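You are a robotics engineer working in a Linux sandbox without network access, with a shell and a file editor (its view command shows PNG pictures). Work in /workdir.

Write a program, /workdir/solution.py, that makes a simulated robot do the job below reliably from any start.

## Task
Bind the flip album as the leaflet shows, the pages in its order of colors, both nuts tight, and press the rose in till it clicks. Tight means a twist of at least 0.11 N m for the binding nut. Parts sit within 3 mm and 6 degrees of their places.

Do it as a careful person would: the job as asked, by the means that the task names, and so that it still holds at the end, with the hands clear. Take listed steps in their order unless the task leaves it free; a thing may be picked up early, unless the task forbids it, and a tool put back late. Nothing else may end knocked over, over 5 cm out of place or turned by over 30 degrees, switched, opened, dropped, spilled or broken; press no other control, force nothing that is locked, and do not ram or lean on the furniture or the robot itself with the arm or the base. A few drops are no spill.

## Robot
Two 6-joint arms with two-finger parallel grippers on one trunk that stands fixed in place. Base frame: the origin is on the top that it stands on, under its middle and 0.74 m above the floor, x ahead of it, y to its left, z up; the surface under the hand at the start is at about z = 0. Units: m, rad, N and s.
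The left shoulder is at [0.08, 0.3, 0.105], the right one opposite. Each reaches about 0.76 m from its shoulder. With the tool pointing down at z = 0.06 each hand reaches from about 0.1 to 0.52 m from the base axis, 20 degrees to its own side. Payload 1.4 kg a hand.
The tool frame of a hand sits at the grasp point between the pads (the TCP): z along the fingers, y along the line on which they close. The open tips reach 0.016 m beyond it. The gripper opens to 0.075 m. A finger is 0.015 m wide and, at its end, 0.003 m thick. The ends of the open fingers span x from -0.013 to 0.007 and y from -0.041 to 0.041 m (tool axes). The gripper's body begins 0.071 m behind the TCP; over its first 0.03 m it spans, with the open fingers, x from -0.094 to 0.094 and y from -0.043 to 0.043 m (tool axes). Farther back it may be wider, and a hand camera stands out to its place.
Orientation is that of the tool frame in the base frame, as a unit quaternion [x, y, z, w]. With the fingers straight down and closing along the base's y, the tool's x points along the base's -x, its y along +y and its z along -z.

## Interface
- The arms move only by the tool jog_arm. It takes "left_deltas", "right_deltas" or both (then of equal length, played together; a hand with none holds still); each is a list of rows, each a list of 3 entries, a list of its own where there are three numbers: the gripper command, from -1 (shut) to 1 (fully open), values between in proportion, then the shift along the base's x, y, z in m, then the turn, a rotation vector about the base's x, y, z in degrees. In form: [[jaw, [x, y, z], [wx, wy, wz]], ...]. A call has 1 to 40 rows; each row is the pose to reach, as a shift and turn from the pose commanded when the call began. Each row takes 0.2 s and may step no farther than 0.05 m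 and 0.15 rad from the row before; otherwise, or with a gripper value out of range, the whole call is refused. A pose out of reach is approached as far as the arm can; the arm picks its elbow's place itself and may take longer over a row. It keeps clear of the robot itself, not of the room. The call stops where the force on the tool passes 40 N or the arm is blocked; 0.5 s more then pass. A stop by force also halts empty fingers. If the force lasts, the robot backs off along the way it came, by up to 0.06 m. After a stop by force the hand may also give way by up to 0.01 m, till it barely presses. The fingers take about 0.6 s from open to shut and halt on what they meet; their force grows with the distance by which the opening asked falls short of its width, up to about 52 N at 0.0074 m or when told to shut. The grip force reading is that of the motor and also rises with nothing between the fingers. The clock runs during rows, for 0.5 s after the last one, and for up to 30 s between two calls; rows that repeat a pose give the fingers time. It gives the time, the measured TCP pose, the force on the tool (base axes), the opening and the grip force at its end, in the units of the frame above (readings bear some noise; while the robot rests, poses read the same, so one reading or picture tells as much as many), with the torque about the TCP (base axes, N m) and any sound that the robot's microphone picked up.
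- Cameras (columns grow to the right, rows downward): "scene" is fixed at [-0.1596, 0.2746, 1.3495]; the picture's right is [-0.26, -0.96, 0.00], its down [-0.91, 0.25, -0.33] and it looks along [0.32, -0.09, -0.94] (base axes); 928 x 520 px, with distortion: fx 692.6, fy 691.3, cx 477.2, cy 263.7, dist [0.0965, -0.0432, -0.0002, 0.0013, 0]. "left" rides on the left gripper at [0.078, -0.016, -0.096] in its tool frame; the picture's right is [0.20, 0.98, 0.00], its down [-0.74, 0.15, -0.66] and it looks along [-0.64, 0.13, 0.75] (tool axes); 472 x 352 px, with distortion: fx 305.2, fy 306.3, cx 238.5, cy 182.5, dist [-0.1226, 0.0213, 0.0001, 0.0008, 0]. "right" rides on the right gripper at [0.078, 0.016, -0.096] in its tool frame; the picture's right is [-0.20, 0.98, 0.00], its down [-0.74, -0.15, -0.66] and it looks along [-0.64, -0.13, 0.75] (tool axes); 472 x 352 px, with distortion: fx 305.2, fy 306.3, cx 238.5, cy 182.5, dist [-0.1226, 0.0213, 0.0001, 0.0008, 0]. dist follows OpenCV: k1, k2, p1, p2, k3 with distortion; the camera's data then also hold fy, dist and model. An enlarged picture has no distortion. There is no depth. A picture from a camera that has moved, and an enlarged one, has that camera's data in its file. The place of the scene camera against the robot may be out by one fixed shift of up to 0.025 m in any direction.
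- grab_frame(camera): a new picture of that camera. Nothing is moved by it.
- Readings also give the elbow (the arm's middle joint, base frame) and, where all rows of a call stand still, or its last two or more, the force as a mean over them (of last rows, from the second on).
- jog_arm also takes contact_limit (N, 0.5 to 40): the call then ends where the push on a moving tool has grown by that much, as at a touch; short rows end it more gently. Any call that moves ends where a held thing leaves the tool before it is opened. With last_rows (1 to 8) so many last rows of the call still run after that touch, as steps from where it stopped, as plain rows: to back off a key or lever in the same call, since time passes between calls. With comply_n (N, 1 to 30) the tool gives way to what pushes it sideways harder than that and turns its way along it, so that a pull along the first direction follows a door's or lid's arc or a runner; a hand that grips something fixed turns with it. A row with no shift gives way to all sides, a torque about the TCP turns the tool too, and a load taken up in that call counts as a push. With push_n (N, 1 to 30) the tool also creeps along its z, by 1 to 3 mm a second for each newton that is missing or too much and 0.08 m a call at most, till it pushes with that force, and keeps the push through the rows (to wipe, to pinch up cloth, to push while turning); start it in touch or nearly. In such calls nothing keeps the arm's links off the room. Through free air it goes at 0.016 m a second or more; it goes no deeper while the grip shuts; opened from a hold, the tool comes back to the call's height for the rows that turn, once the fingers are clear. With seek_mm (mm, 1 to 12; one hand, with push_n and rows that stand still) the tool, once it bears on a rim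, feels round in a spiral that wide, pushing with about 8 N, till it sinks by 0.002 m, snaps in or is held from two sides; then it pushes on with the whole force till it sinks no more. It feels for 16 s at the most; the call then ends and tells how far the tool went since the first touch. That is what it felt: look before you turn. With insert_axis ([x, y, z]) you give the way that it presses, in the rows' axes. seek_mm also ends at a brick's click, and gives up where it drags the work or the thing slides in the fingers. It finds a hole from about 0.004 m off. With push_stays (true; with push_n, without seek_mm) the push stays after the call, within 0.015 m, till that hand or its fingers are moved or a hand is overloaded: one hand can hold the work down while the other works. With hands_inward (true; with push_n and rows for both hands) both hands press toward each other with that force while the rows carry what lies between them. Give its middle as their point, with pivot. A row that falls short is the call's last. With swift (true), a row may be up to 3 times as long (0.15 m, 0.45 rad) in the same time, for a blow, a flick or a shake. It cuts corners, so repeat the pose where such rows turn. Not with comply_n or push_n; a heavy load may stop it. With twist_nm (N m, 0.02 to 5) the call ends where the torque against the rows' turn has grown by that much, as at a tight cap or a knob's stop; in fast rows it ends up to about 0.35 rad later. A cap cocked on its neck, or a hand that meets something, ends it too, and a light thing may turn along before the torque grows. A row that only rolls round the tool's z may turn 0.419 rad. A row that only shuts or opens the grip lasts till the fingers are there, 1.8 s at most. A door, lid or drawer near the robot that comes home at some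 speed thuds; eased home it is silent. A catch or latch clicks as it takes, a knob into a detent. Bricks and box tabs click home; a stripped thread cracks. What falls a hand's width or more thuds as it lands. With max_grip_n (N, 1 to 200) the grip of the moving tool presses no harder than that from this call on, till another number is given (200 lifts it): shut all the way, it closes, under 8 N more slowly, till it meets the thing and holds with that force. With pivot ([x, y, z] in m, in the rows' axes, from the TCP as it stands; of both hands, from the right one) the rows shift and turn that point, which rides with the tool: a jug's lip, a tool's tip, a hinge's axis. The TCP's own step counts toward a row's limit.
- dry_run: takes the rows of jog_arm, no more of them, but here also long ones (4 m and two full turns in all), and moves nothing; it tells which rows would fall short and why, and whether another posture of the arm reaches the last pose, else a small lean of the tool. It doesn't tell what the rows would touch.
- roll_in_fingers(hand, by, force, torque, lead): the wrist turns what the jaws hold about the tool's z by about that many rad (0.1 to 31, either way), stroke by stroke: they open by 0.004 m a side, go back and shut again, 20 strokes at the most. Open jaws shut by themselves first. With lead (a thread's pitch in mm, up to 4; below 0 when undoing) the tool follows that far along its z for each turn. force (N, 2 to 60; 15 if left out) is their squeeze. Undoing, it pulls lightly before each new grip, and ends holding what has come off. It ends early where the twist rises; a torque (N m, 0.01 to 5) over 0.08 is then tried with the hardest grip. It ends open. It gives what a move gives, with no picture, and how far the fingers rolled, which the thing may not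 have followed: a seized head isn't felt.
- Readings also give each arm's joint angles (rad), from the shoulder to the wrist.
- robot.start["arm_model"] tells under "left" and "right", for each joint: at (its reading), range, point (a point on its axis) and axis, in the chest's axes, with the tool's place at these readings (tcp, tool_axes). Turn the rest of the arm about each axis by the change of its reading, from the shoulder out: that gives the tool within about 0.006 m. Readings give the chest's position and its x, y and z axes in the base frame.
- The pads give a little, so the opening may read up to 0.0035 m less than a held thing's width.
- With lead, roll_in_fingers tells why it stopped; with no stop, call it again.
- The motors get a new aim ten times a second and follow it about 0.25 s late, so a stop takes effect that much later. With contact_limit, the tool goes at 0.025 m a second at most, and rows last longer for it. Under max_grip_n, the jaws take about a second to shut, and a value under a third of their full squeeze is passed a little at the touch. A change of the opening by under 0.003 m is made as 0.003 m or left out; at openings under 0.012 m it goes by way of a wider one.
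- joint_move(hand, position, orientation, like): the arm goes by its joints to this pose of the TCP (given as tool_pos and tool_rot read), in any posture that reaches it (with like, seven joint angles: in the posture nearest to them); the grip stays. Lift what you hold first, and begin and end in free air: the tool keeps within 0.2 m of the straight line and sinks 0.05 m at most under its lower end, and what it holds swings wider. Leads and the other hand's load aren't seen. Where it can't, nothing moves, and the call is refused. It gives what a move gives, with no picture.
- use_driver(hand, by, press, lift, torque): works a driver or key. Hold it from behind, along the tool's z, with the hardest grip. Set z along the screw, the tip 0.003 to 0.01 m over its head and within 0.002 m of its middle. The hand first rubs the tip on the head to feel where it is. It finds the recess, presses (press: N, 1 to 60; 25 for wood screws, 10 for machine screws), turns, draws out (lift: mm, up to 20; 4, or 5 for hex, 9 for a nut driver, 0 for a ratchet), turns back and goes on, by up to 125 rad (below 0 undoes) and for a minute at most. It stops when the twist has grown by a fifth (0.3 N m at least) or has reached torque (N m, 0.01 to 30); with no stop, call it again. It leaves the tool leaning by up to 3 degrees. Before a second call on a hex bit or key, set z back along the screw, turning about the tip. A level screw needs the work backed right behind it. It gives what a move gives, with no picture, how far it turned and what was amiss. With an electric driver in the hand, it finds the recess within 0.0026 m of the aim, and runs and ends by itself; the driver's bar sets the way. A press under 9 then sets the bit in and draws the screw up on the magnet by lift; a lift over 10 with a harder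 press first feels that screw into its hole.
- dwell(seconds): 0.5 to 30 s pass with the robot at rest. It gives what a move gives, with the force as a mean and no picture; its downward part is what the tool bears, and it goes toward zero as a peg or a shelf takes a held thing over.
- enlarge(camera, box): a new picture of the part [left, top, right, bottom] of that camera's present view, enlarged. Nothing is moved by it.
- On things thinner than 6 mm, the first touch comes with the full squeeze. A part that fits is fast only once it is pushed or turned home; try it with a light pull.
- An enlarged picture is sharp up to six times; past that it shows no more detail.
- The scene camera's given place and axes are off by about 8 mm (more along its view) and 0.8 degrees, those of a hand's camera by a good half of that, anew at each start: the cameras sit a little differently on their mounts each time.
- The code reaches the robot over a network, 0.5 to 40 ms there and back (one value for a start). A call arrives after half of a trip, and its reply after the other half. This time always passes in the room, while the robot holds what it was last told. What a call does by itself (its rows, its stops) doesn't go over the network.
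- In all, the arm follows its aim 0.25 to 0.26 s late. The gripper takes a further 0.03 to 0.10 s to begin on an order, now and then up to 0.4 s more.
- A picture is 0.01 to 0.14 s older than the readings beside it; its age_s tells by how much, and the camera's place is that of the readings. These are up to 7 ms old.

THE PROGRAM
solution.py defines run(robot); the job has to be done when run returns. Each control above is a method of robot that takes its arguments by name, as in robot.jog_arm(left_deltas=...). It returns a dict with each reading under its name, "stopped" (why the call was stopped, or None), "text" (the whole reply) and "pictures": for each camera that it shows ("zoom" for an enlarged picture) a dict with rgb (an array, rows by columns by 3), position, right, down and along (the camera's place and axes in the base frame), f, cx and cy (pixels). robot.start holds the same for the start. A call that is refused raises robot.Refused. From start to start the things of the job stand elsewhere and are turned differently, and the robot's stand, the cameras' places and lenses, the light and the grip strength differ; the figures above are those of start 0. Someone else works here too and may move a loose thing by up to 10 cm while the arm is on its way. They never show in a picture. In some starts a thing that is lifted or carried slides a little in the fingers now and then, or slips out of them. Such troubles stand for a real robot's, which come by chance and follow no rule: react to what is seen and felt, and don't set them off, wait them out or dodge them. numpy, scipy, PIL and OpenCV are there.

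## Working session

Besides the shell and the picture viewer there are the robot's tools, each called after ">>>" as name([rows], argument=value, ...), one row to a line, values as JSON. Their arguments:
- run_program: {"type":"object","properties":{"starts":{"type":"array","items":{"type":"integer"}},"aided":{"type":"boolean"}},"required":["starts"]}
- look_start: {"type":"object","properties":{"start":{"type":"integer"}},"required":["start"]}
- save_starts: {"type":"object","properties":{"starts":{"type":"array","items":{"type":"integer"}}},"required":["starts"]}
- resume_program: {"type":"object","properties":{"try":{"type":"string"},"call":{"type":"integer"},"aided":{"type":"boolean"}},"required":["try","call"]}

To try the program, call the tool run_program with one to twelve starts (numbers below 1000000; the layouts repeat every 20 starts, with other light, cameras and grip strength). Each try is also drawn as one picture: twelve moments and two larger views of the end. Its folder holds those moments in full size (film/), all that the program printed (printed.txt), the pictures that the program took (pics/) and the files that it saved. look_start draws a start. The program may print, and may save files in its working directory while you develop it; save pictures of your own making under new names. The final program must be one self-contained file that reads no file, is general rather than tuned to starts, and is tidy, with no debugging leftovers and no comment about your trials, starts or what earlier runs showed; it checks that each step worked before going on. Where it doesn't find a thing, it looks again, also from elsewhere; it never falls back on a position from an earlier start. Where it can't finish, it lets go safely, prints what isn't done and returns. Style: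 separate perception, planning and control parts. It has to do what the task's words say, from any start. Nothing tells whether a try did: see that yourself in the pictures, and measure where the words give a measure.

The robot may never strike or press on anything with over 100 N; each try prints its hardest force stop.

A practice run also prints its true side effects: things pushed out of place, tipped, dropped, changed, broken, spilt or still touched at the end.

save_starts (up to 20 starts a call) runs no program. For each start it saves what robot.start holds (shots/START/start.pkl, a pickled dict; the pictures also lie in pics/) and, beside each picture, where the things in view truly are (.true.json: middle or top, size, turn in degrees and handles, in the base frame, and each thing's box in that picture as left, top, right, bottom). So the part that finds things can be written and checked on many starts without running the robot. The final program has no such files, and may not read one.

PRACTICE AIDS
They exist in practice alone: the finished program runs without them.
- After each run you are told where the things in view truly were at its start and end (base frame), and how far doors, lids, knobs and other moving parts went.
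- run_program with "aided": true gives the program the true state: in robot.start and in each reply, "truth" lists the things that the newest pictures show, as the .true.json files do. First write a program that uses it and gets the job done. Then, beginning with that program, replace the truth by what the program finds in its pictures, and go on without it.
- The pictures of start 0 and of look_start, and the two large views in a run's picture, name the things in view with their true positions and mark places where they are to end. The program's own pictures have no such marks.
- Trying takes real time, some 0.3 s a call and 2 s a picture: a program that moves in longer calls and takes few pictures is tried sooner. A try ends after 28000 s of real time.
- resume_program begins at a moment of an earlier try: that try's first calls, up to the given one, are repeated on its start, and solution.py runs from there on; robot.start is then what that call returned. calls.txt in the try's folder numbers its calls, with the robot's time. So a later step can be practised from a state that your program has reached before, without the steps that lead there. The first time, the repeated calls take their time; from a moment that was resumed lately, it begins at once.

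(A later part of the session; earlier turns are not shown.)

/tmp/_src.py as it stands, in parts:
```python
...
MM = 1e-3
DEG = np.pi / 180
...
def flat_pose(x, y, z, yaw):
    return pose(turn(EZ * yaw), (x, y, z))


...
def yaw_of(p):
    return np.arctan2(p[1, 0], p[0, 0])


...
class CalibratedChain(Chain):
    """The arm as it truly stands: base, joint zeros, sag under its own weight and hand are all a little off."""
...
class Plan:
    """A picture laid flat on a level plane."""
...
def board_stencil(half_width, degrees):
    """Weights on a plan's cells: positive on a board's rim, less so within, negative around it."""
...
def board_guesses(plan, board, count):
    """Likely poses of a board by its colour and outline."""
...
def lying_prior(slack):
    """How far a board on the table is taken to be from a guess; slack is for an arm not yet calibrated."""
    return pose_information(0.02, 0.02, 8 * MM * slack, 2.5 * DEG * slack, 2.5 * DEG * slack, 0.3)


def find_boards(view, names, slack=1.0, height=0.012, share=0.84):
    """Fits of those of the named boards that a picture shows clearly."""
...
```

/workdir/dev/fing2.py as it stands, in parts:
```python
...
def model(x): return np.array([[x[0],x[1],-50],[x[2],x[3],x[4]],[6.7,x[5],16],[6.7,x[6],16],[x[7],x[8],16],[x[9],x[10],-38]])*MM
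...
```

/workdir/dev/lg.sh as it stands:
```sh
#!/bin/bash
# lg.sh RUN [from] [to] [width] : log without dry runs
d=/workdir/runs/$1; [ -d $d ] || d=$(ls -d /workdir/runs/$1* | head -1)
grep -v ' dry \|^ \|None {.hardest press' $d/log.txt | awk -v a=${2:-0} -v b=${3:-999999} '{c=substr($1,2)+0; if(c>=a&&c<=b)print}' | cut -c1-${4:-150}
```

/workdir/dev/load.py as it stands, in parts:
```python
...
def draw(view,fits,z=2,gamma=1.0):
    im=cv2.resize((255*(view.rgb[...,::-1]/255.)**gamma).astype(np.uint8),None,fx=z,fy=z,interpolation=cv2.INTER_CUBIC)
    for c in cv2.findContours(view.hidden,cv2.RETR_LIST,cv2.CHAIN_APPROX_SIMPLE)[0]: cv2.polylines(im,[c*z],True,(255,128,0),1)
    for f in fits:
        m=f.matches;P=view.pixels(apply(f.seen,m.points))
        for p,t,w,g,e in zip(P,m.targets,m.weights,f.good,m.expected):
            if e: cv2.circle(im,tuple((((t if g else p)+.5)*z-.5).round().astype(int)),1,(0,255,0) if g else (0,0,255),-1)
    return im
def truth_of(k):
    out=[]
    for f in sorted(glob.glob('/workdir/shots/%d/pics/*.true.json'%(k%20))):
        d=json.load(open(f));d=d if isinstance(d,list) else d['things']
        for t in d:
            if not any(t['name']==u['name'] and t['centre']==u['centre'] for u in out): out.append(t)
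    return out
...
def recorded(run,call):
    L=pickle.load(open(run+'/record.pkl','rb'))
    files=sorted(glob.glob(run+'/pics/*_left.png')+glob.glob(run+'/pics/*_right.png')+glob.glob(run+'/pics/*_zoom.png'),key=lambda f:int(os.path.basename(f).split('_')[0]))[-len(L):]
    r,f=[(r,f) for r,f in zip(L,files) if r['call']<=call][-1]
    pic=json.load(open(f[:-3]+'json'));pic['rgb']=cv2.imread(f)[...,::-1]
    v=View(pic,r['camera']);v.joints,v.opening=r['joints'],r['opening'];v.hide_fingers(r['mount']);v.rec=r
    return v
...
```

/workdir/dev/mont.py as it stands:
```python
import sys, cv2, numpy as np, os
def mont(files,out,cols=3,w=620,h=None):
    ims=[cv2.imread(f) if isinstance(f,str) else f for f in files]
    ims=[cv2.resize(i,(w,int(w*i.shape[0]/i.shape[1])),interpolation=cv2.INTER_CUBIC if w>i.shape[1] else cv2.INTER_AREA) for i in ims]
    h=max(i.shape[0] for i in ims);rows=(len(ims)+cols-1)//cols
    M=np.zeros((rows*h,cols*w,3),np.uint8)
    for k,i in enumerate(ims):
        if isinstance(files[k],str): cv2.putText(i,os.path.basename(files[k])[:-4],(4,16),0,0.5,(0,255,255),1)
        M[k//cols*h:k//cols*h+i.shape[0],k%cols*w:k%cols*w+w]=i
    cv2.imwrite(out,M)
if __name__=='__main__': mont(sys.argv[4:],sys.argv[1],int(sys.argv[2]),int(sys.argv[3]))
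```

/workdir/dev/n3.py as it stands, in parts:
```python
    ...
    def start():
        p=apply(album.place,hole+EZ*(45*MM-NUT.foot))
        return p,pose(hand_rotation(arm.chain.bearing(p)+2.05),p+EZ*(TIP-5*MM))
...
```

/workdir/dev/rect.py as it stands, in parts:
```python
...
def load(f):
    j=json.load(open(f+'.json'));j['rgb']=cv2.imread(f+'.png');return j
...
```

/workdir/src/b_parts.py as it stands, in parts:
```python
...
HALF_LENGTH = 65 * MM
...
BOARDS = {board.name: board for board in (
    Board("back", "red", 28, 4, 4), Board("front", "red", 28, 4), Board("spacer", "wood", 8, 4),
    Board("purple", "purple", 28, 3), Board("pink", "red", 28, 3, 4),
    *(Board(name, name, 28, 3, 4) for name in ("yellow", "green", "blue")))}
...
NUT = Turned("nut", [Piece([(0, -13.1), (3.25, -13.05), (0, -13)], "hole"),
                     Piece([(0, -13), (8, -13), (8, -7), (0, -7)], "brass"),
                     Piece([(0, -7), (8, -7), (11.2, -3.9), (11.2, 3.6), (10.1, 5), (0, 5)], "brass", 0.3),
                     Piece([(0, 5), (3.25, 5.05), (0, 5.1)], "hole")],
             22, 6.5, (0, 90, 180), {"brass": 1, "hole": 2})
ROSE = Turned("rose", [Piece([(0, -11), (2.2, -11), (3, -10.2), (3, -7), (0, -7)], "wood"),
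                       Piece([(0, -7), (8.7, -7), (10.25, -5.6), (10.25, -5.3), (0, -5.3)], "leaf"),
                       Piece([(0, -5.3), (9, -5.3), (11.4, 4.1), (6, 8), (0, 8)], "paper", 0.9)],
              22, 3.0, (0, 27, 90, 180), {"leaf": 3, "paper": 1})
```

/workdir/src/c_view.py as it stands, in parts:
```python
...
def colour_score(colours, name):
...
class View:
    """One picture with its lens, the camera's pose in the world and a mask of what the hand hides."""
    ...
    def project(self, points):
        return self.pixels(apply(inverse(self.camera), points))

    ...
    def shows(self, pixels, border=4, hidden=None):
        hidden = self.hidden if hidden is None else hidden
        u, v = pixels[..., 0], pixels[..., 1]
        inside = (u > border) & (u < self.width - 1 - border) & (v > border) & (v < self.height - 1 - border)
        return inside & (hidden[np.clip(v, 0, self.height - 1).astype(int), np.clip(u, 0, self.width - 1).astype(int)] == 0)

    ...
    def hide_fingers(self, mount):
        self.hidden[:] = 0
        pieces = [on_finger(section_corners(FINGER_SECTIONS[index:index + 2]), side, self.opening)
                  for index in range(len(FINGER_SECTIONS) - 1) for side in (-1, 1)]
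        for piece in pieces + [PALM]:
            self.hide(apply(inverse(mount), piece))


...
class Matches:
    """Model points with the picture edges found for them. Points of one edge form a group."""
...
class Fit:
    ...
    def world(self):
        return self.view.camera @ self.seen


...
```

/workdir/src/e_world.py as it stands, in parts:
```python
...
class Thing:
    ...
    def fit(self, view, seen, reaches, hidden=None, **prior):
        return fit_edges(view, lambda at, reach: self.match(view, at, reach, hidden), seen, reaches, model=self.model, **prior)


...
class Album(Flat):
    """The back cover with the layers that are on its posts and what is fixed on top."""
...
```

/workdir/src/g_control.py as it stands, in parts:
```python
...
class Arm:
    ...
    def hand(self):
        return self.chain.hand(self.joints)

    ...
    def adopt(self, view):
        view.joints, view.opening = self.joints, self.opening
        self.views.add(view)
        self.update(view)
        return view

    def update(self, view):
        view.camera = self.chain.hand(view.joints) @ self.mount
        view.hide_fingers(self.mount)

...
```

View /workdir/runs/039_start5/film.png

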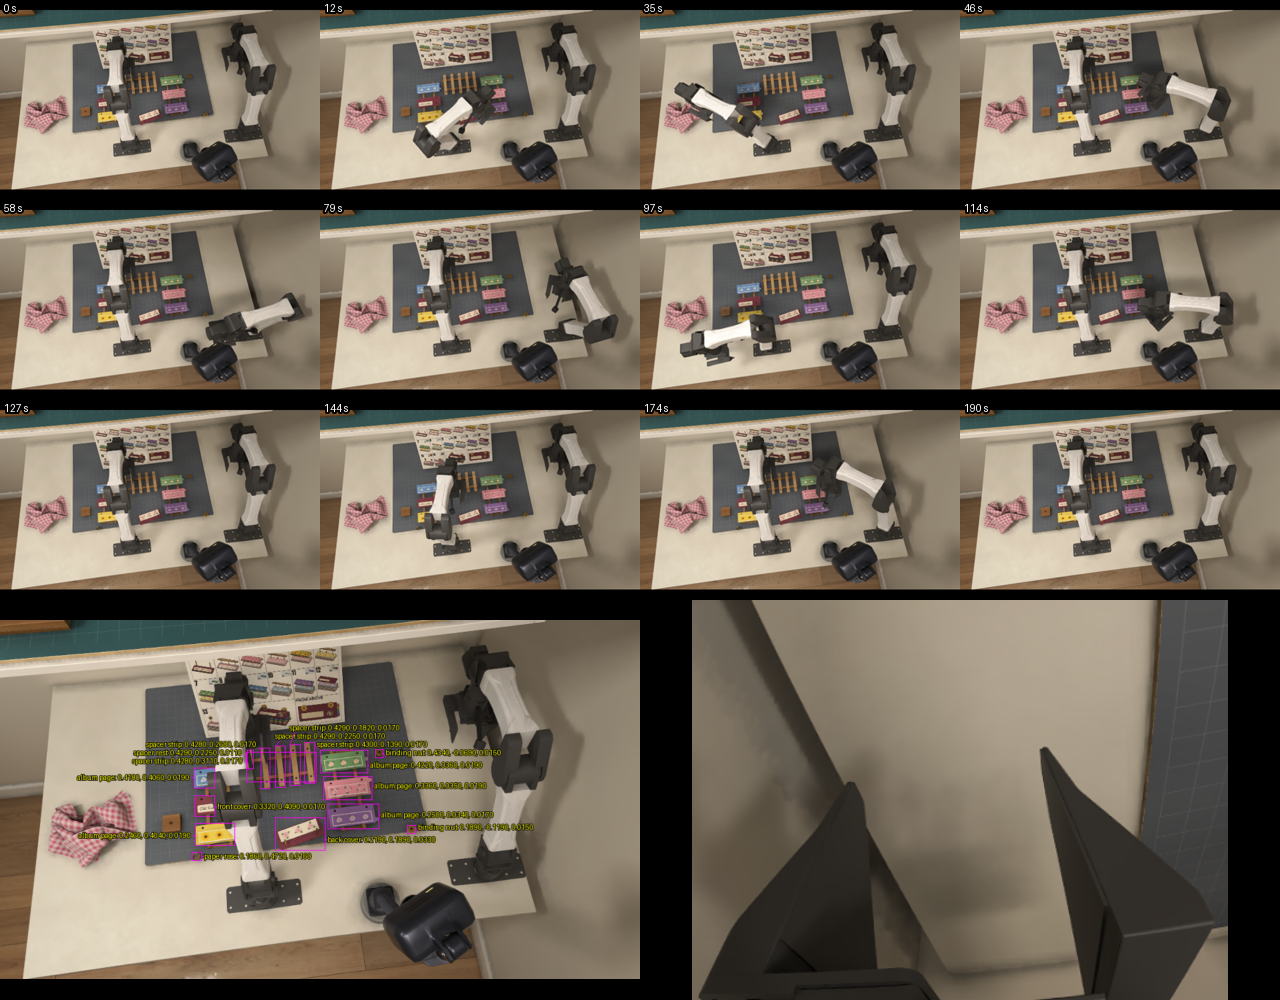

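```bash
cd /workdir && dev/lg.sh 039_start5 0 999 140 | grep -v '!!' | head -30; cat src/d_boards.py; sed -n 1,174p src/e_world.py
```

```text
c0 == checkpoint find the parts
c194 Traceback (most recent call last):
sol.Unfinished: cannot find the back

def finger_edges(view, seen, opening):
    """Points on the outline of both fingers, with their pixels and outward normals."""
    spans = ((0.1, 0.9, 14), (0.1, 0.88, 9), (0.45, 0.55, 2), (0.25, 0.8, 4), (0.1, 0.75, 16))
    segment = np.concatenate([np.full(span[2], index) for index, span in enumerate(spans)])
    along = np.concatenate([np.linspace(*span) for span in spans])[:, None]
    steps = np.diff(FINGER_OUTLINE, axis=0)[segment]
    points, ahead = (np.vstack([on_finger(FINGER_OUTLINE[segment] + steps * (along + extra), side, opening)
                                for side in (-1, 1)]) for extra in (0, 0.01))
    pixels = view.pixels(apply(seen, points))
    tangents = unit(view.pixels(apply(seen, ahead)) - pixels)
    return points, pixels, np.c_[tangents[:, 1], -tangents[:, 0]] * np.repeat([1, -1], len(segment))[:, None]


def locate_mount(views, given):
    """The camera's true pose on the hand, from the dark fingers before the blend of many backgrounds."""
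    blend = copy.copy(views[0])
    blend.image = np.mean([view.image for view in views], 0)
    blend.hidden = np.zeros_like(blend.hidden)
    grey = np.log(blend.image.mean(2) + 10)
    points, pixels, normals = finger_edges(blend, inverse(given), blend.opening)
    shifts = np.mgrid[-14:14.1, -14:14.1, -14:14.1:2].reshape(3, -1).T * MM
    moved = blend.pixels(apply(inverse(given), points + shifts[:, None]))
    contrast = blend.sample(moved + 2 * normals, grey) - blend.sample(moved - 2 * normals, grey)

    def match(seen, reach):
        points, pixels, normals = finger_edges(blend, seen, blend.opening)
        profiles = edge_profiles(blend, pixels, normals, reach)
        darkness = profiles.mean(2).min(1, keepdims=True) + 10
        offsets, strength = strongest_edges(profiles, (darkness / (profiles.mean(2) + 10)) ** 2, reach)
        shown = blend.shows(pixels) & (pixels[:, 1] < 0.8 * blend.height)
        return Matches(points, pixels + normals * offsets[:, None], normals, 1.0 * (shown & (strength > 2.5)), shown)

    seen = inverse(given) @ pose(None, shifts[np.minimum(contrast, 0.5).sum(1).argmax()])
    return fit_edges(blend, match, seen, (4, 3, 2), information=pose_information(*np.repeat([0.01, 0.4 * DEG], 3)))


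class Plan:
    """A picture laid flat on a level plane."""

    STEP = 2 * MM
    RANGE = 0.42

    def __init__(self, view, z):
        self.view, self.z = view, z
        cells = np.arange(-self.RANGE, self.RANGE, 5 * self.STEP)
        points = self.points(view.camera[0, 3] + cells, view.camera[1, 3] + cells)
        shown = points[self.shown(points)]
        low, high = (shown.min(0) - 0.04, shown.max(0) + 0.04) if len(shown) else (np.zeros(3), np.full(3, 0.1))
        self.grid = self.points(np.arange(low[0], high[0], self.STEP), np.arange(low[1], high[1], self.STEP))
        self.known = self.shown(self.grid)
        self.colours = view.sample(view.project(self.grid))

    def points(self, xs, ys):
        x, y = np.meshgrid(xs, ys)
        return np.stack([x, y, np.full_like(x, self.z)], -1)

    def shown(self, points):
        local = apply(inverse(self.view.camera), points)
        distance = np.linalg.norm(local, axis=-1)
        return (local[..., 2] > 0.62 * distance) & (distance < self.RANGE) & self.view.shows(self.view.pixels(local))


@functools.lru_cache(maxsize=None)
def board_stencil(half_width, degrees):
    """Weights on a plan's cells: positive on a board's rim, less so within, negative around it."""
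    x, y = np.meshgrid(*[np.arange(-39, 40) * Plan.STEP] * 2)
    cosine, sine = np.cos(degrees * DEG), np.sin(degrees * DEG)
    inside = np.minimum(HALF_LENGTH - np.abs(x * cosine + y * sine), half_width - np.abs(y * cosine - x * sine))
    weights = np.where(inside > 9 * MM, 0.15, np.clip(inside / (2 * MM), -1, 1)) * (inside > -7 * MM)
    return (weights / np.abs(weights).sum()).astype(np.float32)


def board_guesses(plan, board, count):
    """Likely poses of a board by its colour and outline."""
    score = ((2 * colour_score(plan.colours, board.colour) - 1) * plan.known).astype(np.float32)
    if (score > 0).sum() < 80:
        return []
    angles = range(0, 180, 5)
    fits = np.array([cv2.filter2D(score, -1, board_stencil(board.half_width, angle), borderType=cv2.BORDER_CONSTANT)
                     for angle in angles])
    best, guesses = fits.max(0), []
    while len(guesses) < count and best.max() > 0.33:
        cell = np.unravel_index(best.argmax(), best.shape)
        guess = flat_pose(*plan.grid[cell][:2], plan.z - board.thickness, angles[fits[(slice(None), *cell)].argmax()] * DEG)
        local = np.abs(apply(inverse(guess), plan.grid))
        best[(local[..., 0] < HALF_LENGTH) & (local[..., 1] < 2 * board.half_width + 6 * MM)] = 0
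        guesses.append(guess)
    return guesses


def looks_right(view, board, seen):
    """Whether the colours within the outline are those of the board."""
    for points, wanted in ((board.coloured, True), (board.light, False)):
        pixels = view.pixels(apply(seen, points))
        pixels = pixels[view.shows(pixels)]
        if len(pixels) > 2 and np.mean((colour_score(view.sample(pixels[:, None]), board.colour) > 0.2) == wanted) < 0.65:
            return False
    return True


def lying_prior(slack):
    """How far a board on the table is taken to be from a guess; slack is for an arm not yet calibrated."""
    return pose_information(0.02, 0.02, 8 * MM * slack, 2.5 * DEG * slack, 2.5 * DEG * slack, 0.3)


def find_boards(view, names, slack=1.0, height=0.012, share=0.84):
    """Fits of those of the named boards that a picture shows clearly."""
    plan, guesses, found = Plan(view, height + 3 * MM), {}, []
    for board in (BOARDS[name] for name in names):
        if board.colour not in guesses:
            guesses[board.colour] = board_guesses(plan, board, 6 if board.name == "spacer" else 3)
        for guess in guesses[board.colour]:
            for yaw in (0,) if board.name == "spacer" else (0, np.pi):
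                seen = inverse(view.camera) @ guess @ flat_pose(0, 0, 0, yaw)
                fit = fit_board(view, board, seen, (9, 6, 4, 2.5, 2), information=lying_prior(slack))
                if (fit.share > share and fit.extent > 0.4 and fit.spread < 1.0 * MM
                        and looks_right(view, board, fit.seen) and abs(fit.world[2, 3] - height) < 0.02 * slack):
                    found.append(fit)
    kept = []
    for fit in sorted(found, key=lambda fit: -fit.share):
        if all(length(fit.world[:3, 3] - other.world[:3, 3]) > 15 * MM for other in kept):
            kept.append(fit)
    return kept


# ------------------------------------------------------------------------------------------- world model

class Thing:
    """A loose part and where it was last seen or put. It is lost when that place is no more than a hint."""

    def __init__(self, model, place):
        self.model, self.place, self.lost = model, place, False

    @property
    def name(self):
        return self.model.name

    @property
    def position(self):
        return self.place[:3, 3]

    @property
    def bottom(self):
        return lowest(self.place, self.model.points)

    def boxes(self):
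        return [(self.place, *self.model.bounds)]

    def match(self, view, seen, reach, hidden=None):
        raise NotImplementedError

    def fit(self, view, seen, reaches, hidden=None, **prior):
        return fit_edges(view, lambda at, reach: self.match(view, at, reach, hidden), seen, reaches, model=self.model, **prior)


class Flat(Thing):
    """A cover, page or spacer."""

    def match(self, view, seen, reach, hidden=None):
        return match_board(view, self.model, seen, reach, hidden=hidden)

    def is_clear(self, fit):
        return fit.share > 0.72 and fit.count > 60 and fit.spread < 1.0 * MM and looks_right(fit.view, self.model, fit.seen)

    def fit_near(self, view, place):
        """The best fit within about a centimetre of a place."""
        fits = []
        for offset in np.vstack([np.zeros(2), ring(6) * 6 * MM, ring(8) * 12 * MM]):
            guess = inverse(view.camera) @ place @ pose(None, (*offset, 0))
            fits.append(self.fit(view, guess, (8, 5, 3, 2), information=lying_prior(1)))
            if fits[-1].share > 0.9 and self.is_clear(fits[-1]):
                break
        return max(fits, key=lambda fit: fit.share + self.is_clear(fit))

    def find(self, view):
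        """Fits of parts of this kind anywhere in a picture."""
        for height, slack, share in ((0.012, 3, 0.84), (0.04, 3, 0.84), (0.02, 6, 0.74)):
            fits = find_boards(view, [self.name], slack, height, share)
            if fits:
                break
        return fits


class Round(Thing):
    """A nut or the rose."""

    def match(self, view, seen, reach, hidden=None):
        return match_outline(view, self.model.pieces, seen, reach, hidden=hidden)

    def is_clear(self, fit):
        as_expected = length((fit.world[:3, 3] - self.position)[:2]) < 4 * MM and fit.share + fit.agreement > 1.05
        return ((as_expected or (fit.share > 0.68 and fit.agreement > 0.42)) and fit.count > 30
                and -8 * MM < lowest(fit.world, self.model.points) < 0.07)

    def resting(self, fit, levels):
        """The fit's pose, moved along the line of sight onto the level that it is seen to rest on."""
        place = fit.world
        if tilt_of(place) < 7 * DEG:
            place = pose(None, place[:3, 3])
        drop = min((lowest(place, self.model.points) - level for level in levels), key=abs)
        sight = place[:3, 3] - fit.view.camera[:3, 3]
        return shifted(place, -sight * drop / sight[2]) if abs(drop) < 3.2 * MM else place


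class Album(Flat):
    """The back cover with the layers that are on its posts and what is fixed on top."""

    def __init__(self, place, layers=None, fittings=None):
        super().__init__(BOARDS["back"], place)
        self.layers, self.fittings = layers or [(self.model, np.eye(4))], fittings or []

    @property
    def top(self):
        return sum(board.thickness for board, _ in self.layers)

    @property
    def height(self):
        return max([POST_TOP] + [place[2, 3] + part.top for part, place in self.fittings])

    @staticmethod
    def seat(board, z):
        return flat_pose(0, HOLE_Y - board.hole_y, z, 0)

    def with_layer(self, board):
        return Album(self.place, self.layers + [(board, self.seat(board, self.top))])

    def with_fitting(self, part, place):
        return Album(self.place, self.layers, self.fittings + [(part, place)])

    def boxes(self):
        low, high = self.model.bounds
        panel = self.layers[-1][0].height - self.layers[-1][0].thickness
        posts = [(self.place, (x - 5 * MM, HOLE_Y - 3 * MM, 0), (x + 5 * MM, HOLE_Y + 3 * MM, POST_TOP)) for x in (-HOLE_X, HOLE_X)]
        fittings = [(self.place @ place, *(part.bounds * (0.9, 0.9, 1))) for part, place in self.fittings]
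        return [(self.place, low, (high[0], high[1], self.top + panel))] + posts + fittings

    def match(self, view, seen, reach, hidden=None):
        """By the tips of the posts and by the uppermost page or cover."""
        hidden = (view.hidden if hidden is None else hidden).copy()
        for part, place in self.fittings:
            view.hide(apply(seen @ place, part.points), 3, hidden)
        matches = [match_outline(view, [POST_THREAD], seen, reach, pose(None, hole), hidden) for hole in self.model.holes()]
        board, place = self.layers[-1]
        if board.name == "spacer":
            view.hide(apply(seen @ place, board.corners(1 * MM)), 2, hidden)
            board, place = self.layers[-2]
        return Matches.joined(matches + [match_board(view, board, seen, reach, place, hidden)])

    def is_clear(self, fit):
        on_posts = fit.matches.expected & (fit.matches.groups < 2 * Matches.GROUP_STEP)
        return fit.share > 0.72 and fit.count > 90 and fit.spread < 1.0 * MM and fit.good[on_posts].sum() >= 0.3 * on_posts.sum()

    def find(self, view):
        guesses = [fit.seen @ flat_pose(0, 0, 0, yaw) @ inverse(place) for board, place in self.layers[-2:]
                   for fit in find_boards(view, [board.name], 2, MAT_TOP + place[2, 3], 0.6)
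                   for yaw in ((0, np.pi) if board.name == "spacer" else (0,))]
        fits = [self.fit(view, guess, (5, 3, 2), information=lying_prior(1)) for guess in guesses]
        return [fit for fit in fits if self.is_clear(fit)]


def fixed_boxes():
    """The robot's own pole and arm bases, and the wall at its right."""
    spans = [((-0.05, -0.045, 0), (0.045, 0.045, 0.6)), ((-1, -1, 0), (1, -0.42, 1))]
    for y in (-0.3, 0.3):
        spans += [((0.03, y - 0.03, 0), (0.09, y + 0.03, 0.12)), ((0.02, y - 0.1, 0), (0.1, y + 0.1, 0.008))]
    return [(np.eye(4), low, high) for low, high in spans]


def rest_boxes(board, place):
    """The two rails on which a board lies."""
    reach = board.half_width + 15 * MM
    return [(place, (x - 5 * MM, -reach, -9 * MM), (x + 5 * MM, reach, -0.5 * MM)) for x in (-30 * MM, 30 * MM)]


def leaflet_box(spacer):
    """The leaflet stands behind the spacers and leans back."""
    away = spacer @ flat_pose(0, 0, 0, 0 if spacer[0, 0] > 0 else np.pi)
    foot = levelled(away, 0) @ pose(turn(EY * 25 * DEG), (HALF_LENGTH + 22 * MM, 0, 0))
    return foot, (0, -0.23, 0), (0.05, 0.23, 0.3)


class World:
    def __init__(self):
        self.things, self.fixed = [], fixed_boxes()

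    def named(self, name):
        return [thing for thing in self.things if thing.name == name]

    def obstacles(self, *left_out):
        return Obstacles(self.fixed + [box for thing in self.things if thing not in left_out for box in thing.boxes()])

    def is_taken(self, thing, point):
        """Whether another part of the same kind is known to be at a point."""
        twins = [other.position for other in self.named(thing.name) if other is not thing]
        for album in self.named("back"):
            twins += [apply(album.place, place[:3, 3]) for model, place in album.layers[1:] + album.fittings if model is thing.model]
        return any(length((point - twin) * (1, 1, 0.3)) < 14 * MM for twin in twins)
```

```bash
cd /workdir && cat dev/load.py dev/show.py; ls runs/039_start5/pics | head -8; ls runs/039_start5/pics | wc -l; ls runs/039_start5
```

```text
import glob, pickle, sys, os, json, time
sys.path.insert(0,'/workdir/dev')
from mont import mont
_src=''.join(open(f).read() for f in sorted(glob.glob('/workdir/src/[a-y]_*.py')))
open('/tmp/_src.py','w').write(_src)
exec(compile(_src,'/tmp/_src.py','exec'))
np.set_printoptions(suppress=True,linewidth=200,precision=2)
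cv2.setNumThreads(1)
def draw(view,fits,z=2,gamma=1.0):
    im=cv2.resize((255*(view.rgb[...,::-1]/255.)**gamma).astype(np.uint8),None,fx=z,fy=z,interpolation=cv2.INTER_CUBIC)
    for c in cv2.findContours(view.hidden,cv2.RETR_LIST,cv2.CHAIN_APPROX_SIMPLE)[0]: cv2.polylines(im,[c*z],True,(255,128,0),1)
    for f in fits:
        m=f.matches;P=view.pixels(apply(f.seen,m.points))
        for p,t,w,g,e in zip(P,m.targets,m.weights,f.good,m.expected):
            if e: cv2.circle(im,tuple((((t if g else p)+.5)*z-.5).round().astype(int)),1,(0,255,0) if g else (0,0,255),-1)
    return im
def truth_of(k):
    out=[]
    for f in sorted(glob.glob('/workdir/shots/%d/pics/*.true.json'%(k%20))):
        d=json.load(open(f));d=d if isinstance(d,list) else d['things']
        for t in d:
            if not any(t['name']==u['name'] and t['centre']==u['centre'] for u in out): out.append(t)
    return out
class Replay:
    def __init__(s,D): s.start=D['start'];s.pic=None
    def grab_frame(s,camera): return {'pictures':{camera:s.pic}}
def replay(run):
    D=pickle.load(open(run+'/out.pkl','rb'));rb=Replay(D);arms={s:Arm(rb,s) for s in('left','right')};views=[]
    for o in D['out']:
        a=arms[o['side']];a.note(o['last']);rb.pic=o['pic'];v=a.look();v.tag=o['tag'];v.arm=a;views.append(v)
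    return D,arms,views
def calibrated(run):
    from cal1 import layout
    D,arms,views=replay(run);C=pickle.load(open(run+'/cal.pkl','rb'))
    for s,a in arms.items():
        a.mount=C[s][0];a.chain.adopt(C[s][1])
        for v in views:
            if v.arm is a: a.update(v)
    if 'G' not in C:
        lay=dict(layout(D['truth']));F=[f for v in views[:10] for f in find_boards(v,['yellow','purple','green','front','blue'])]
        A=np.array([complex(*lay[f.model.name][:2,3]) for f in F]);B=np.array([complex(*f.world[:2,3]) for f in F]);z=((B-B.mean())*np.conj(A-A.mean())).sum();z/=abs(z);t=B.mean()-z*A.mean()
        C['G']=flat_pose(t.real,t.imag,0,np.angle(z));C['boards']=[(n,C['G']@W) for n,W in layout(D['truth'])];pickle.dump(C,open(run+'/cal.pkl','wb'))
    D['G']=C['G'];D['boards']=C['boards']
    return D,arms,views
def recorded(run,call):
    L=pickle.load(open(run+'/record.pkl','rb'))
    files=sorted(glob.glob(run+'/pics/*_left.png')+glob.glob(run+'/pics/*_right.png')+glob.glob(run+'/pics/*_zoom.png'),key=lambda f:int(os.path.basename(f).split('_')[0]))[-len(L):]
    r,f=[(r,f) for r,f in zip(L,files) if r['call']<=call][-1]
    pic=json.load(open(f[:-3]+'json'));pic['rgb']=cv2.imread(f)[...,::-1]
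    v=View(pic,r['camera']);v.joints,v.opening=r['joints'],r['opening'];v.hide_fingers(r['mount']);v.rec=r
    return v
def kept(run):
    out=[]
    for r in pickle.load(open(run+'/record.pkl','rb')):
        if r.get('jpg') is None: continue
        f,c,d=r['lens'];C=r['camera']
        v=View(dict(rgb=cv2.imdecode(r['jpg'],1),f=f[0],fy=f[1],cx=c[0],cy=c[1],dist=d,right=C[:3,0],down=C[:3,1],along=C[:3,2],position=C[:3,3]),C)
        v.joints,v.opening=r['joints'],r['opening'];v.hide_fingers(r['mount']);v.rec=r;out.append(v)
    return out
import sys,pickle,glob,cv2,os,numpy as np
sys.path.insert(0,'/workdir/dev')
from mont import mont
run=sys.argv[1];L=pickle.load(open(run+'/record.pkl','rb'));R={r['call']:r for r in L};ims=[];W=int(sys.argv[2])
files=sorted([f for f in glob.glob(run+'/pics/*_left.png')+glob.glob(run+'/pics/*_right.png')+glob.glob(run+'/pics/*_zoom.png')],key=lambda f:int(os.path.basename(f).split('_')[0]))[-len(L):]
F_={r['call']:f for r,f in zip(L,files)}
for c in map(int,sys.argv[3:]):
    k=max(x for x in R if x<=c);r=R[k];f=F_[k]
    im=cv2.resize((255*(cv2.imread(f)/255.)**.8).astype(np.uint8),None,fx=2,fy=2,interpolation=cv2.INTER_CUBIC)
    for F in r['fits']:
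        for p,g,e in zip(F['px'],F['good'],F['expected']):
            if e: cv2.circle(im,tuple(((p+.5)*2-.5).round().astype(int)),2 if W<700 else 1,(0,255,0) if g else (0,0,255),-1)
    cv2.putText(im,str(k),(4,30),0,1,(0,255,255),2);ims.append(im)
mont(ims,'/workdir/v/a.png',min(len(ims),max(1,1420//W)),W)
000_left.json
000_left.png
000_right.json
000_right.png
000_scene.json
000_scene.png
003_left.json
003_left.png
106
calls.txt
film
film.png
jogs.pkl
log.txt
pics
printed.txt
record.pkl
solution.py
state_0.pkl
```

```bash
cd /workdir && cat > dev/t5.py <<'E'
exec(open('/workdir/dev/load.py').read())
run='runs/039_start5'
L=pickle.load(open(run+'/record.pkl','rb'))
print([(r['call'],r['side'][0]) for r in L])
print(L[-1]['errors']/np.r_[[MM]*3,[DEG]*15,[MM]*3,[DEG]*3], L[-1]['side'])
ims=[]
for r in L:
    if r['call']>100:
        v=recorded(run,r['call'])
        p=v.project(np.array([.219,.189,.01]))
        if v.shows(p):
            F=find_boards(v,['back','purple','yellow','pink'],3,.012,.5)
            print(r['call'],r['side'],p,[(f.model.name,round(f.share,2),f.world[:3,3]*1e3) for f in F])
            ims.append(draw(v,F,1))
mont(ims[:6],'v/a.png',3,472)
E
python3 dev/t5.py
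```

```text
[(3, 'l'), (6, 'l'), (9, 'l'), (12, 'l'), (16, 'l'), (20, 'l'), (24, 'l'), (27, 'l'), (30, 'l'), (34, 'l'), (37, 'l'), (42, 'r'), (45, 'r'), (48, 'r'), (51, 'r'), (54, 'r'), (58, 'r'), (68, 'r'), (78, 'r'), (84, 'l'), (87, 'l'), (91, 'l'), (94, 'l'), (97, 'l'), (100, 'l'), (103, 'l'), (109, 'r'), (112, 'r'), (115, 'r'), (118, 'r'), (121, 'r'), (126, 'l'), (129, 'l'), (132, 'l'), (135, 'l'), (139, 'l'), (143, 'l'), (147, 'l'), (150, 'l'), (153, 'l'), (157, 'l'), (160, 'l'), (165, 'r'), (168, 'r'), (171, 'r'), (174, 'r'), (177, 'r'), (181, 'r'), (185, 'r'), (189, 'r')]
[ 2.04  0.99  0.91 -0.47 -0.79 -0.06 -0.84 -0.05  0.96  0.92  0.21  1.08  0.04  0.03  0.04  1.21  1.07  1.21  0.91 -0.02  1.47  0.48  0.18  0.03] right
139 left [307.46  62.42] [('back', 0.93, array([216.6 , 188.24,   6.36])), ('pink', 0.92, array([328.37,  39.56,  18.39]))]
143 left [269.05 145.78] [('pink', 0.81, array([324.16,  42.52,  20.49])), ('pink', 0.67, array([337.6 ,  32.09,  10.99]))]
147 left [146.13   9.94] [('yellow', 1.0, array([245.49, 406.1 ,  15.19])), ('pink', 0.99, array([332.52,  35.55,  14.26]))]
174 right [184.99 233.17] [('purple', 1.0, array([246.02,  35.89,  16.22])), ('pink', 0.99, array([331.69,  36.06,  15.  ]))]
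```

```bash
cd /workdir && cat > dev/t5.py <<'E'
exec(open('/workdir/dev/load.py').read())
run='runs/039_start5'
L=pickle.load(open(run+'/record.pkl','rb'))
ims=[]
for c in (16,20,24,139,143,174):
    v=recorded(run,c);v.camera=v.camera
    F=find_boards(v,['back'],3,.012,.4)
    print(c,[(f.model.name,round(f.share,2),round(f.extent,2),round(f.spread*1e3,2),f.world[:3,3]*1e3,round(yaw_of(f.world)/DEG)) for f in F])
    plan=Plan(v,.015);print('  guesses',[g[:3,3]*1e3 for g in board_guesses(plan,BOARDS['back'],3)])
    A=Album(np.eye(4))
    for f in F:
        for yaw in (0,np.pi):
            g=A.fit(v,f.seen@flat_pose(0,0,0,yaw),(5,3,2),information=lying_prior(1));on=g.matches.expected&(g.matches.groups<2*Matches.GROUP_STEP);print('   ',g.share,g.count,g.spread*1e3,g.good[on].sum(),on.sum())
    ims.append(draw(v,F,1))
mont(ims[:6],'v/a.png',3,472)
E
python3 dev/t5.py
```

```text
16 []
  guesses [array([329.23,  51.06,  11.  ])]
20 []
  guesses [array([314.17,  63.06,  11.  ]), array([318.17, 409.06,  11.  ])]
24 []
  guesses [array([325.96, 406.42,  11.  ]), array([331.96,  58.42,  11.  ])]
139 [('back', 0.93, 0.65, 0.19, array([216.6 , 188.24,   6.36]), 103)]
  guesses [array([332.67,  35.68,  11.  ]), array([216.67, 187.68,  11.  ])]
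    0.9354413702239789 175 0.1521671992249026 19 20
    0.5169692495273891 103 0.23197904255306603 0 24
143 []
  guesses [array([212.61, 187.8 ,  11.  ]), array([330.61,  37.8 ,  11.  ])]
174 []
  guesses [array([331.78,  37.29,  11.  ])]
```

View /workdir/v/a.png

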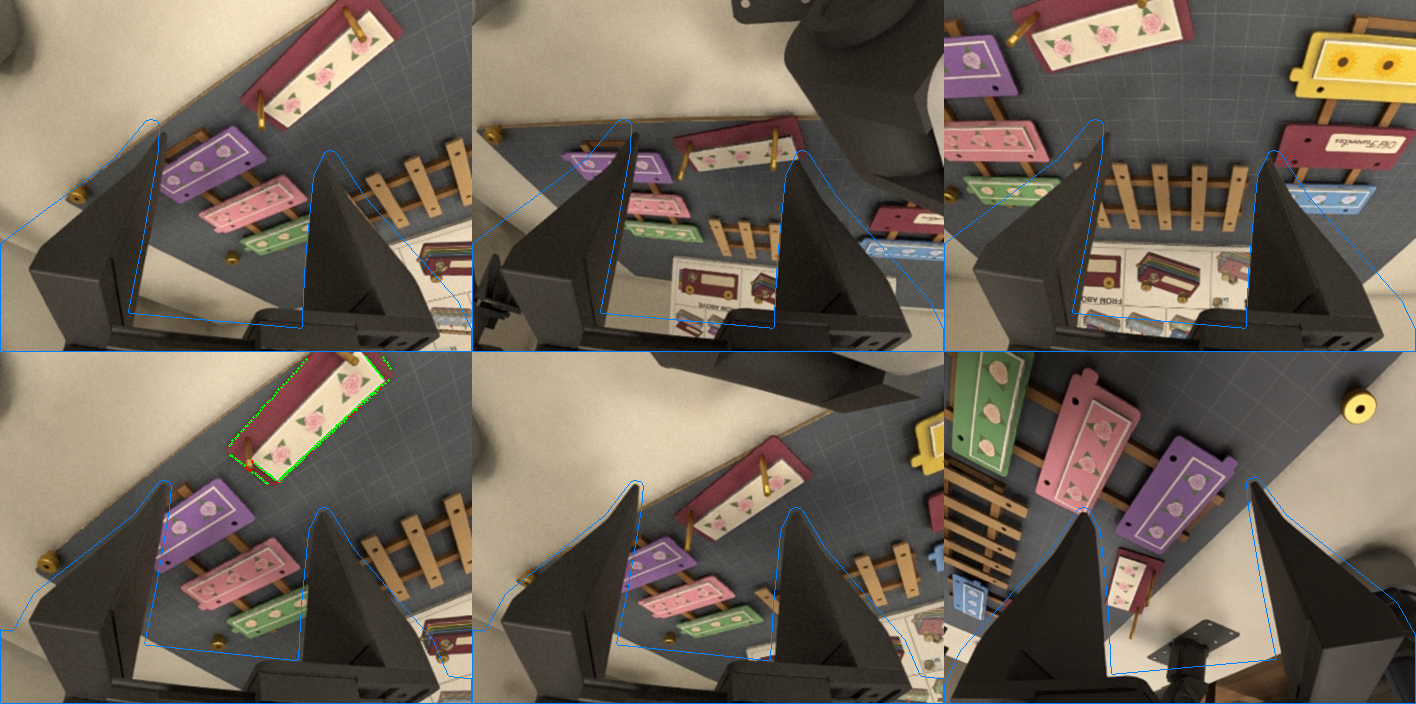

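```bash
cd /workdir && sed -n 1,151p src/b_parts.py; grep -n "def colour_score" -A16 src/c_view.py
```

```text
# ------------------------------------------------------------------------------------------- part models
# A board's frame lies in the middle of its underside: x along it, y toward its spine, z up.

MAT_TOP = 6 * MM
REST_TOP = 15 * MM
HALF_LENGTH = 65 * MM
HOLE_X = 45 * MM
HOLE_Y = 20 * MM
POST_TOP = 53 * MM
ROSE_HOLE = np.array([40, -10, 0]) * MM
PAGE_ORDER = ("pink", "yellow", "green", "blue", "purple")
LAYERS = [name for page in PAGE_ORDER for name in ("spacer", page)] + ["front"]
TAB_Y = {"pink": 16, "yellow": 7.25, "green": -1.5, "blue": -10.25, "purple": -19}


class Edges:
    """Groups of points on the edges of a board, each with the direction in which the board's own colour lies."""

    def __init__(self, groups):
        rows = np.vstack(groups)
        self.points = rows[:, :3] * MM
        self.inward = np.c_[rows[:, 3:5], np.zeros(len(rows))]
        self.wall = rows[:, 5] * MM
        self.on_print = rows[:, 6] > 0
        self.group = np.concatenate([np.full(len(group), index) for index, group in enumerate(groups)])
        self.weight = np.sqrt(15 / np.bincount(self.group))[self.group] * np.where(self.on_print, 0.6, 1.0)

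    @staticmethod
    def line(a, b, z, inward, wall=0.0, on_print=False):
        a, b = np.array(a, float), np.array(b, float)
        count = max(6, int(length(b - a) / 2.5))
        along = (np.arange(count)[:, None] + 0.5) / count
        return np.c_[a + (b - a) * along, np.tile([z, *inward, wall, on_print], (count, 1))]

    @staticmethod
    def box(x0, x1, y0, y1, z, corner, colour_inside=True, **more):
        s = 1 if colour_inside else -1
        return [Edges.line((x0 + corner, y0), (x1 - corner, y0), z, (0, s), **more),
                Edges.line((x0 + corner, y1), (x1 - corner, y1), z, (0, -s), **more),
                Edges.line((x0, y0 + corner), (x0, y1 - corner), z, (s, 0), **more),
                Edges.line((x1, y0 + corner), (x1, y1 - corner), z, (-s, 0), **more)]

    @staticmethod
    def hole(x, y, radius, z):
        angle = np.arange(14) * 2 * np.pi / 14
        out = np.c_[np.cos(angle), np.sin(angle)]
        return [np.c_[out * radius + (x, y), np.full(14, z), out, np.zeros((14, 2))]]


def patch(xs, ys, z):
    return np.array([(x, y, z) for x in xs for y in ys], float).reshape(-1, 3) * MM


class Board:
    """A flat part: cover, page or spacer. Sizes are given in mm.

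    Besides its edges it has points that show its colour and, on a cover, points that lie on light paper.
    """

    def __init__(self, name, colour, half_width, thickness, panel=0.0):
        self.name, self.colour = name, colour
        self.half_width, self.thickness, self.height = half_width * MM, thickness * MM, (thickness + panel) * MM
        self.width = 2 * self.half_width
        self.hole_y = 0.0 if name == "spacer" else HOLE_Y
        top = thickness + panel + 0.5
        groups = Edges.box(-65, 65, -half_width, half_width, thickness, 1.5 if name == "spacer" else 5, wall=thickness)
        self.coloured, self.light = patch(range(-30, 31, 10), [self.hole_y / MM], thickness), patch([], [], 0)
        if name != "back":
            groups += Edges.hole(-45, self.hole_y / MM, 2.9, thickness) + Edges.hole(45, self.hole_y / MM, 2.9, thickness)
        if name in TAB_Y:
            groups[3] = groups[3][np.abs(groups[3][:, 1] - TAB_Y[name]) > 7.5]
            groups += Edges.box(-54.3, 54.3, -21.95, 6.3, top, 2, on_print=True)
            groups += Edges.box(-56, 56, -23.8, 8.05, top, 2, False, wall=panel, on_print=True)
            self.coloured = np.vstack([self.coloured, patch((-20, -17, 17, 20), (-17, -14, -2, 1), top)])
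        elif name == "back":
            groups += Edges.box(-56, 56, -23.8, 8.05, top, 2, False, wall=panel, on_print=True)
            self.light = patch((-52, -20, -17, 17, 20, 52), (-18, 2), top)
        elif name == "front":
            groups += Edges.hole(40, -10, 3.2, thickness)
            groups += Edges.box(-57.1, 19.1, -20.05, 2.15, top, 3, False, on_print=True)
            self.coloured = np.vstack([self.coloured, patch((25, 57), (-18, -8, 2), thickness)])
            self.light = patch(range(-50, 15, 9), (-18, 0), top)
        self.edges = Edges(groups)
        self.bounds = np.array([(-65, -half_width, 0), (73 if name in TAB_Y else 65, half_width, thickness + panel)]) * MM
        low, high = self.bounds
        self.points = np.array([(x, y, z) for x in np.linspace(low[0], high[0], 7) for y in (low[1], 0, high[1]) for z in (0, high[2])])

    def corners(self, margin=0.0):
        x, y = HALF_LENGTH + margin, self.half_width + margin
        return np.array([(sx * x, sy * y, z) for z in (0, self.thickness) for sx in (-1, 1) for sy in (-1, 1)])

    def holes(self):
        return np.array([(x, self.hole_y, 0) for x in (-HOLE_X, HOLE_X)])


BOARDS = {board.name: board for board in (
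    Board("back", "red", 28, 4, 4), Board("front", "red", 28, 4), Board("spacer", "wood", 8, 4),
    Board("purple", "purple", 28, 3), Board("pink", "red", 28, 3, 4),
    *(Board(name, name, 28, 3, 4) for name in ("yellow", "green", "blue")))}


class Piece:
    """A convex turned solid: its profile as (radius, z) from below, its colour and how true its outline is."""

    def __init__(self, profile, colour, roughness=0.0):
        self.profile, self.colour, self.roughness = np.array(profile, float) * MM, colour, roughness * MM


class Turned:
    """A round part. Its frame lies on its axis at its waist; the finger tips reach a depth beyond that."""

    def __init__(self, name, pieces, width, depth, tilts, main_colours):
        self.name, self.pieces, self.main_colours = name, pieces, main_colours
        self.width, self.depth = width * MM, depth * MM
        self.tilts = np.array(tilts) * DEG
        self.points = np.vstack([turned_points(piece.profile) for piece in pieces])
        self.bounds = np.array([self.points.min(0), self.points.max(0)])
        self.foot, self.top = self.bounds[:, 2]
        self.attitudes = [turn(EZ * heading * DEG) @ turn(EY * tilt * DEG)
                          for tilt in tilts for heading in (range(0, 360, 30) if tilt % 180 else [0])]

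    def standing(self, rotation, floor):
        """The height of its frame when it rests on a floor."""
        return floor - (self.points @ rotation[2]).min()

    def unrest(self, place):
        """The angle between a pose and the nearest one in which it rests on a level floor."""
        return float(np.abs(self.tilts - tilt_of(place)).min())


def ring(count):
    angle = np.arange(count) * 2 * np.pi / count
    return np.c_[np.cos(angle), np.sin(angle)]


def turned_points(profile, count=16):
    return np.array([(*(radius * out), z) for radius, z in profile for out in (ring(count) if radius else [np.zeros(2)])])


POST_THREAD = Piece([(2.5, 43.5), (2.5, 51.5), (1.35, 53), (0, 53)], "brass")
NUT = Turned("nut", [Piece([(0, -13.1), (3.25, -13.05), (0, -13)], "hole"),
                     Piece([(0, -13), (8, -13), (8, -7), (0, -7)], "brass"),
                     Piece([(0, -7), (8, -7), (11.2, -3.9), (11.2, 3.6), (10.1, 5), (0, 5)], "brass", 0.3),
                     Piece([(0, 5), (3.25, 5.05), (0, 5.1)], "hole")],
             22, 6.5, (0, 90, 180), {"brass": 1, "hole": 2})
ROSE = Turned("rose", [Piece([(0, -11), (2.2, -11), (3, -10.2), (3, -7), (0, -7)], "wood"),
                       Piece([(0, -7), (8.7, -7), (10.25, -5.6), (10.25, -5.3), (0, -5.3)], "leaf"),
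                       Piece([(0, -5.3), (9, -5.3), (11.4, 4.1), (6, 8), (0, 8)], "paper", 0.9)],
              22, 3.0, (0, 27, 90, 180), {"leaf": 3, "paper": 1})


18:def colour_score(colours, name):
19-    h, s, v = hue_saturation_value(colours)
20-    if name == "hole":
21-        return ramp(-v, -0.55 * np.median(v[colour_score(colours, "brass") >= min(0.5, colour_score(colours, "brass").max())]), 0.1)
22-    hue, spread, least, greatest, chroma = COLOURS[name]
23-    off, shade = np.abs((h - hue + 180) % 360 - 180), np.maximum(1 - v / 0.4, 0)
24-    return (ramp(-off, -spread, 0.6 * spread) * ramp(s, least, 0.1) * ramp(-s, -greatest - 0.25 * shade, 0.1)
25-            * ramp(s * v, chroma, 0.6 * chroma))
26-
27-
28-class View:
29-    """One picture with its lens, the camera's pose in the world and a mask of what the hand hides."""
30-
31-    def __init__(self, picture, camera=None):
32-        self.rgb = np.ascontiguousarray(picture["rgb"])
33-        self.image = self.rgb.astype(np.float32)
34-        self.height, self.width = self.rgb.shape[:2]
```

```bash
cd /workdir && cat >> dev/load.py <<'E'
def all_views(run):
    L=pickle.load(open(run+'/record.pkl','rb'))
    files=sorted(glob.glob(run+'/pics/*_left.png')+glob.glob(run+'/pics/*_right.png')+glob.glob(run+'/pics/*_zoom.png'),key=lambda f:int(os.path.basename(f).split('_')[0]))[-len(L):]
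    return list(zip(L,files))
def view_of(r,f,like=None):
    pic=json.load(open(f[:-3]+'json'));pic['rgb']=cv2.imread(f)[...,::-1]
    v=View(pic,r['camera']);v.joints,v.opening=r['joints'],r['opening'];v.rec=r
    if like is not None:
        ch=chain_of(r['side'],like['errors']);v.camera=ch.hand(v.joints)@like['mount']
    v.hide_fingers((like or r)['mount']);return v
_START=[None]
def chain_of(side,errors=None):
    if _START[0] is None: _START[0]=pickle.load(open('/workdir/shots/0/start.pkl','rb'))
    ch=CalibratedChain(_START[0],side)
    if errors is not None: ch.adopt(errors)
    return ch
def load_state(path):
    import types,weakref
    m=types.ModuleType('sol');m.__dict__.update(globals());sys.modules['sol']=m
    d=dict(BOARDS);d.update(NUT=NUT,ROSE=ROSE)
    class U(pickle.Unpickler):
        def persistent_load(s,k): return {'robot':None,'weak':weakref.WeakSet(),'none':None,**d}[k]
    return U(open(path,'rb')).load()
E
cat > dev/t5.py <<'E'
exec(open('/workdir/dev/load.py').read())
def stencil2(half_width, degrees):
    x, y = np.meshgrid(*[np.arange(-39, 40) * Plan.STEP] * 2)
    cosine, sine = np.cos(degrees * DEG), np.sin(degrees * DEG)
    u,v=x * cosine + y * sine,y * cosine - x * sine
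    inside = np.minimum(HALF_LENGTH - np.abs(u), half_width - np.abs(v))
    weights = np.clip(inside / (2 * MM), -1, 1) * (inside > -7 * MM)
    panel=np.minimum(56*MM-np.abs(u),16*MM-np.abs(v+7.9*MM))
    weights=np.where(panel>-1*MM,-0.3*(panel>3*MM),weights)
    return (weights / np.abs(weights).sum()).astype(np.float32)
S2=[stencil2(.028,a) for a in range(0,360,5)];S1=[board_stencil(.028,a) for a in range(0,180,5)]
for s in range(12):
    run='runs/039_start%d'%s;A=all_views(run);like=[r for r,f in A if r['side']=='left'][12]
    B=np.array([t for t in truth_of(s) if t['name']=='back cover'][0]['centre']);B[2]=.01
    out=[]
    for r,f in A[:11]:
        v=view_of(r,f,like)
        if not v.shows(v.project(B)): continue
        plan=Plan(v,.015);score=((2 * colour_score(plan.colours,'red') - 1) * plan.known).astype(np.float32)
        near=np.linalg.norm((plan.grid-B)[...,:2],axis=2)<.018
        if not near.any(): continue
        o=[]
        for S in (S1,S2):
            best=np.max([cv2.filter2D(score,-1,k,borderType=cv2.BORDER_CONSTANT) for k in S],0);o+=[best[near].max(),best[np.linalg.norm((plan.grid-B)[...,:2],axis=2)>.08].max()]
        out.append('%.2f/%.2f %.2f/%.2f'%tuple(o))
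    print(s,' | '.join(out))
E
python3 dev/t5.py
```

```text
0 0.29/0.67 0.49/0.57 | 0.19/0.21 0.46/0.34
1 0.68/0.68 0.86/0.54 | 0.64/0.39 0.72/0.32 | 0.68/0.73 0.88/0.70
2 0.44/0.62 0.74/0.53 | 0.43/0.39 0.66/0.33 | 0.38/0.68 0.59/0.69
3 0.38/0.65 0.66/0.57 | 0.44/0.62 0.71/0.45 | 0.51/0.35 0.73/0.32
4 0.14/0.66 0.24/0.61 | -0.00/0.37 0.17/0.31
5 0.36/0.59 0.70/0.47 | 0.43/0.25 0.77/0.34 | 0.22/0.62 0.48/0.66
6 0.37/0.30 0.73/0.32
7 0.37/0.65 0.60/0.64 | 0.37/0.64 0.73/0.53 | 0.13/0.44 0.47/0.38
8 0.39/0.62 0.73/0.53 | 0.42/0.45 0.76/0.34 | 0.23/0.67 0.42/0.71
9 0.57/0.65 0.82/0.60 | 0.31/0.31 0.55/0.32 | 0.51/0.69 0.84/0.72
10 0.30/0.69 0.55/0.62 | 0.34/0.59 0.59/0.47 | 0.53/0.30 0.79/0.31
11 0.24/0.30 0.53/0.31
```

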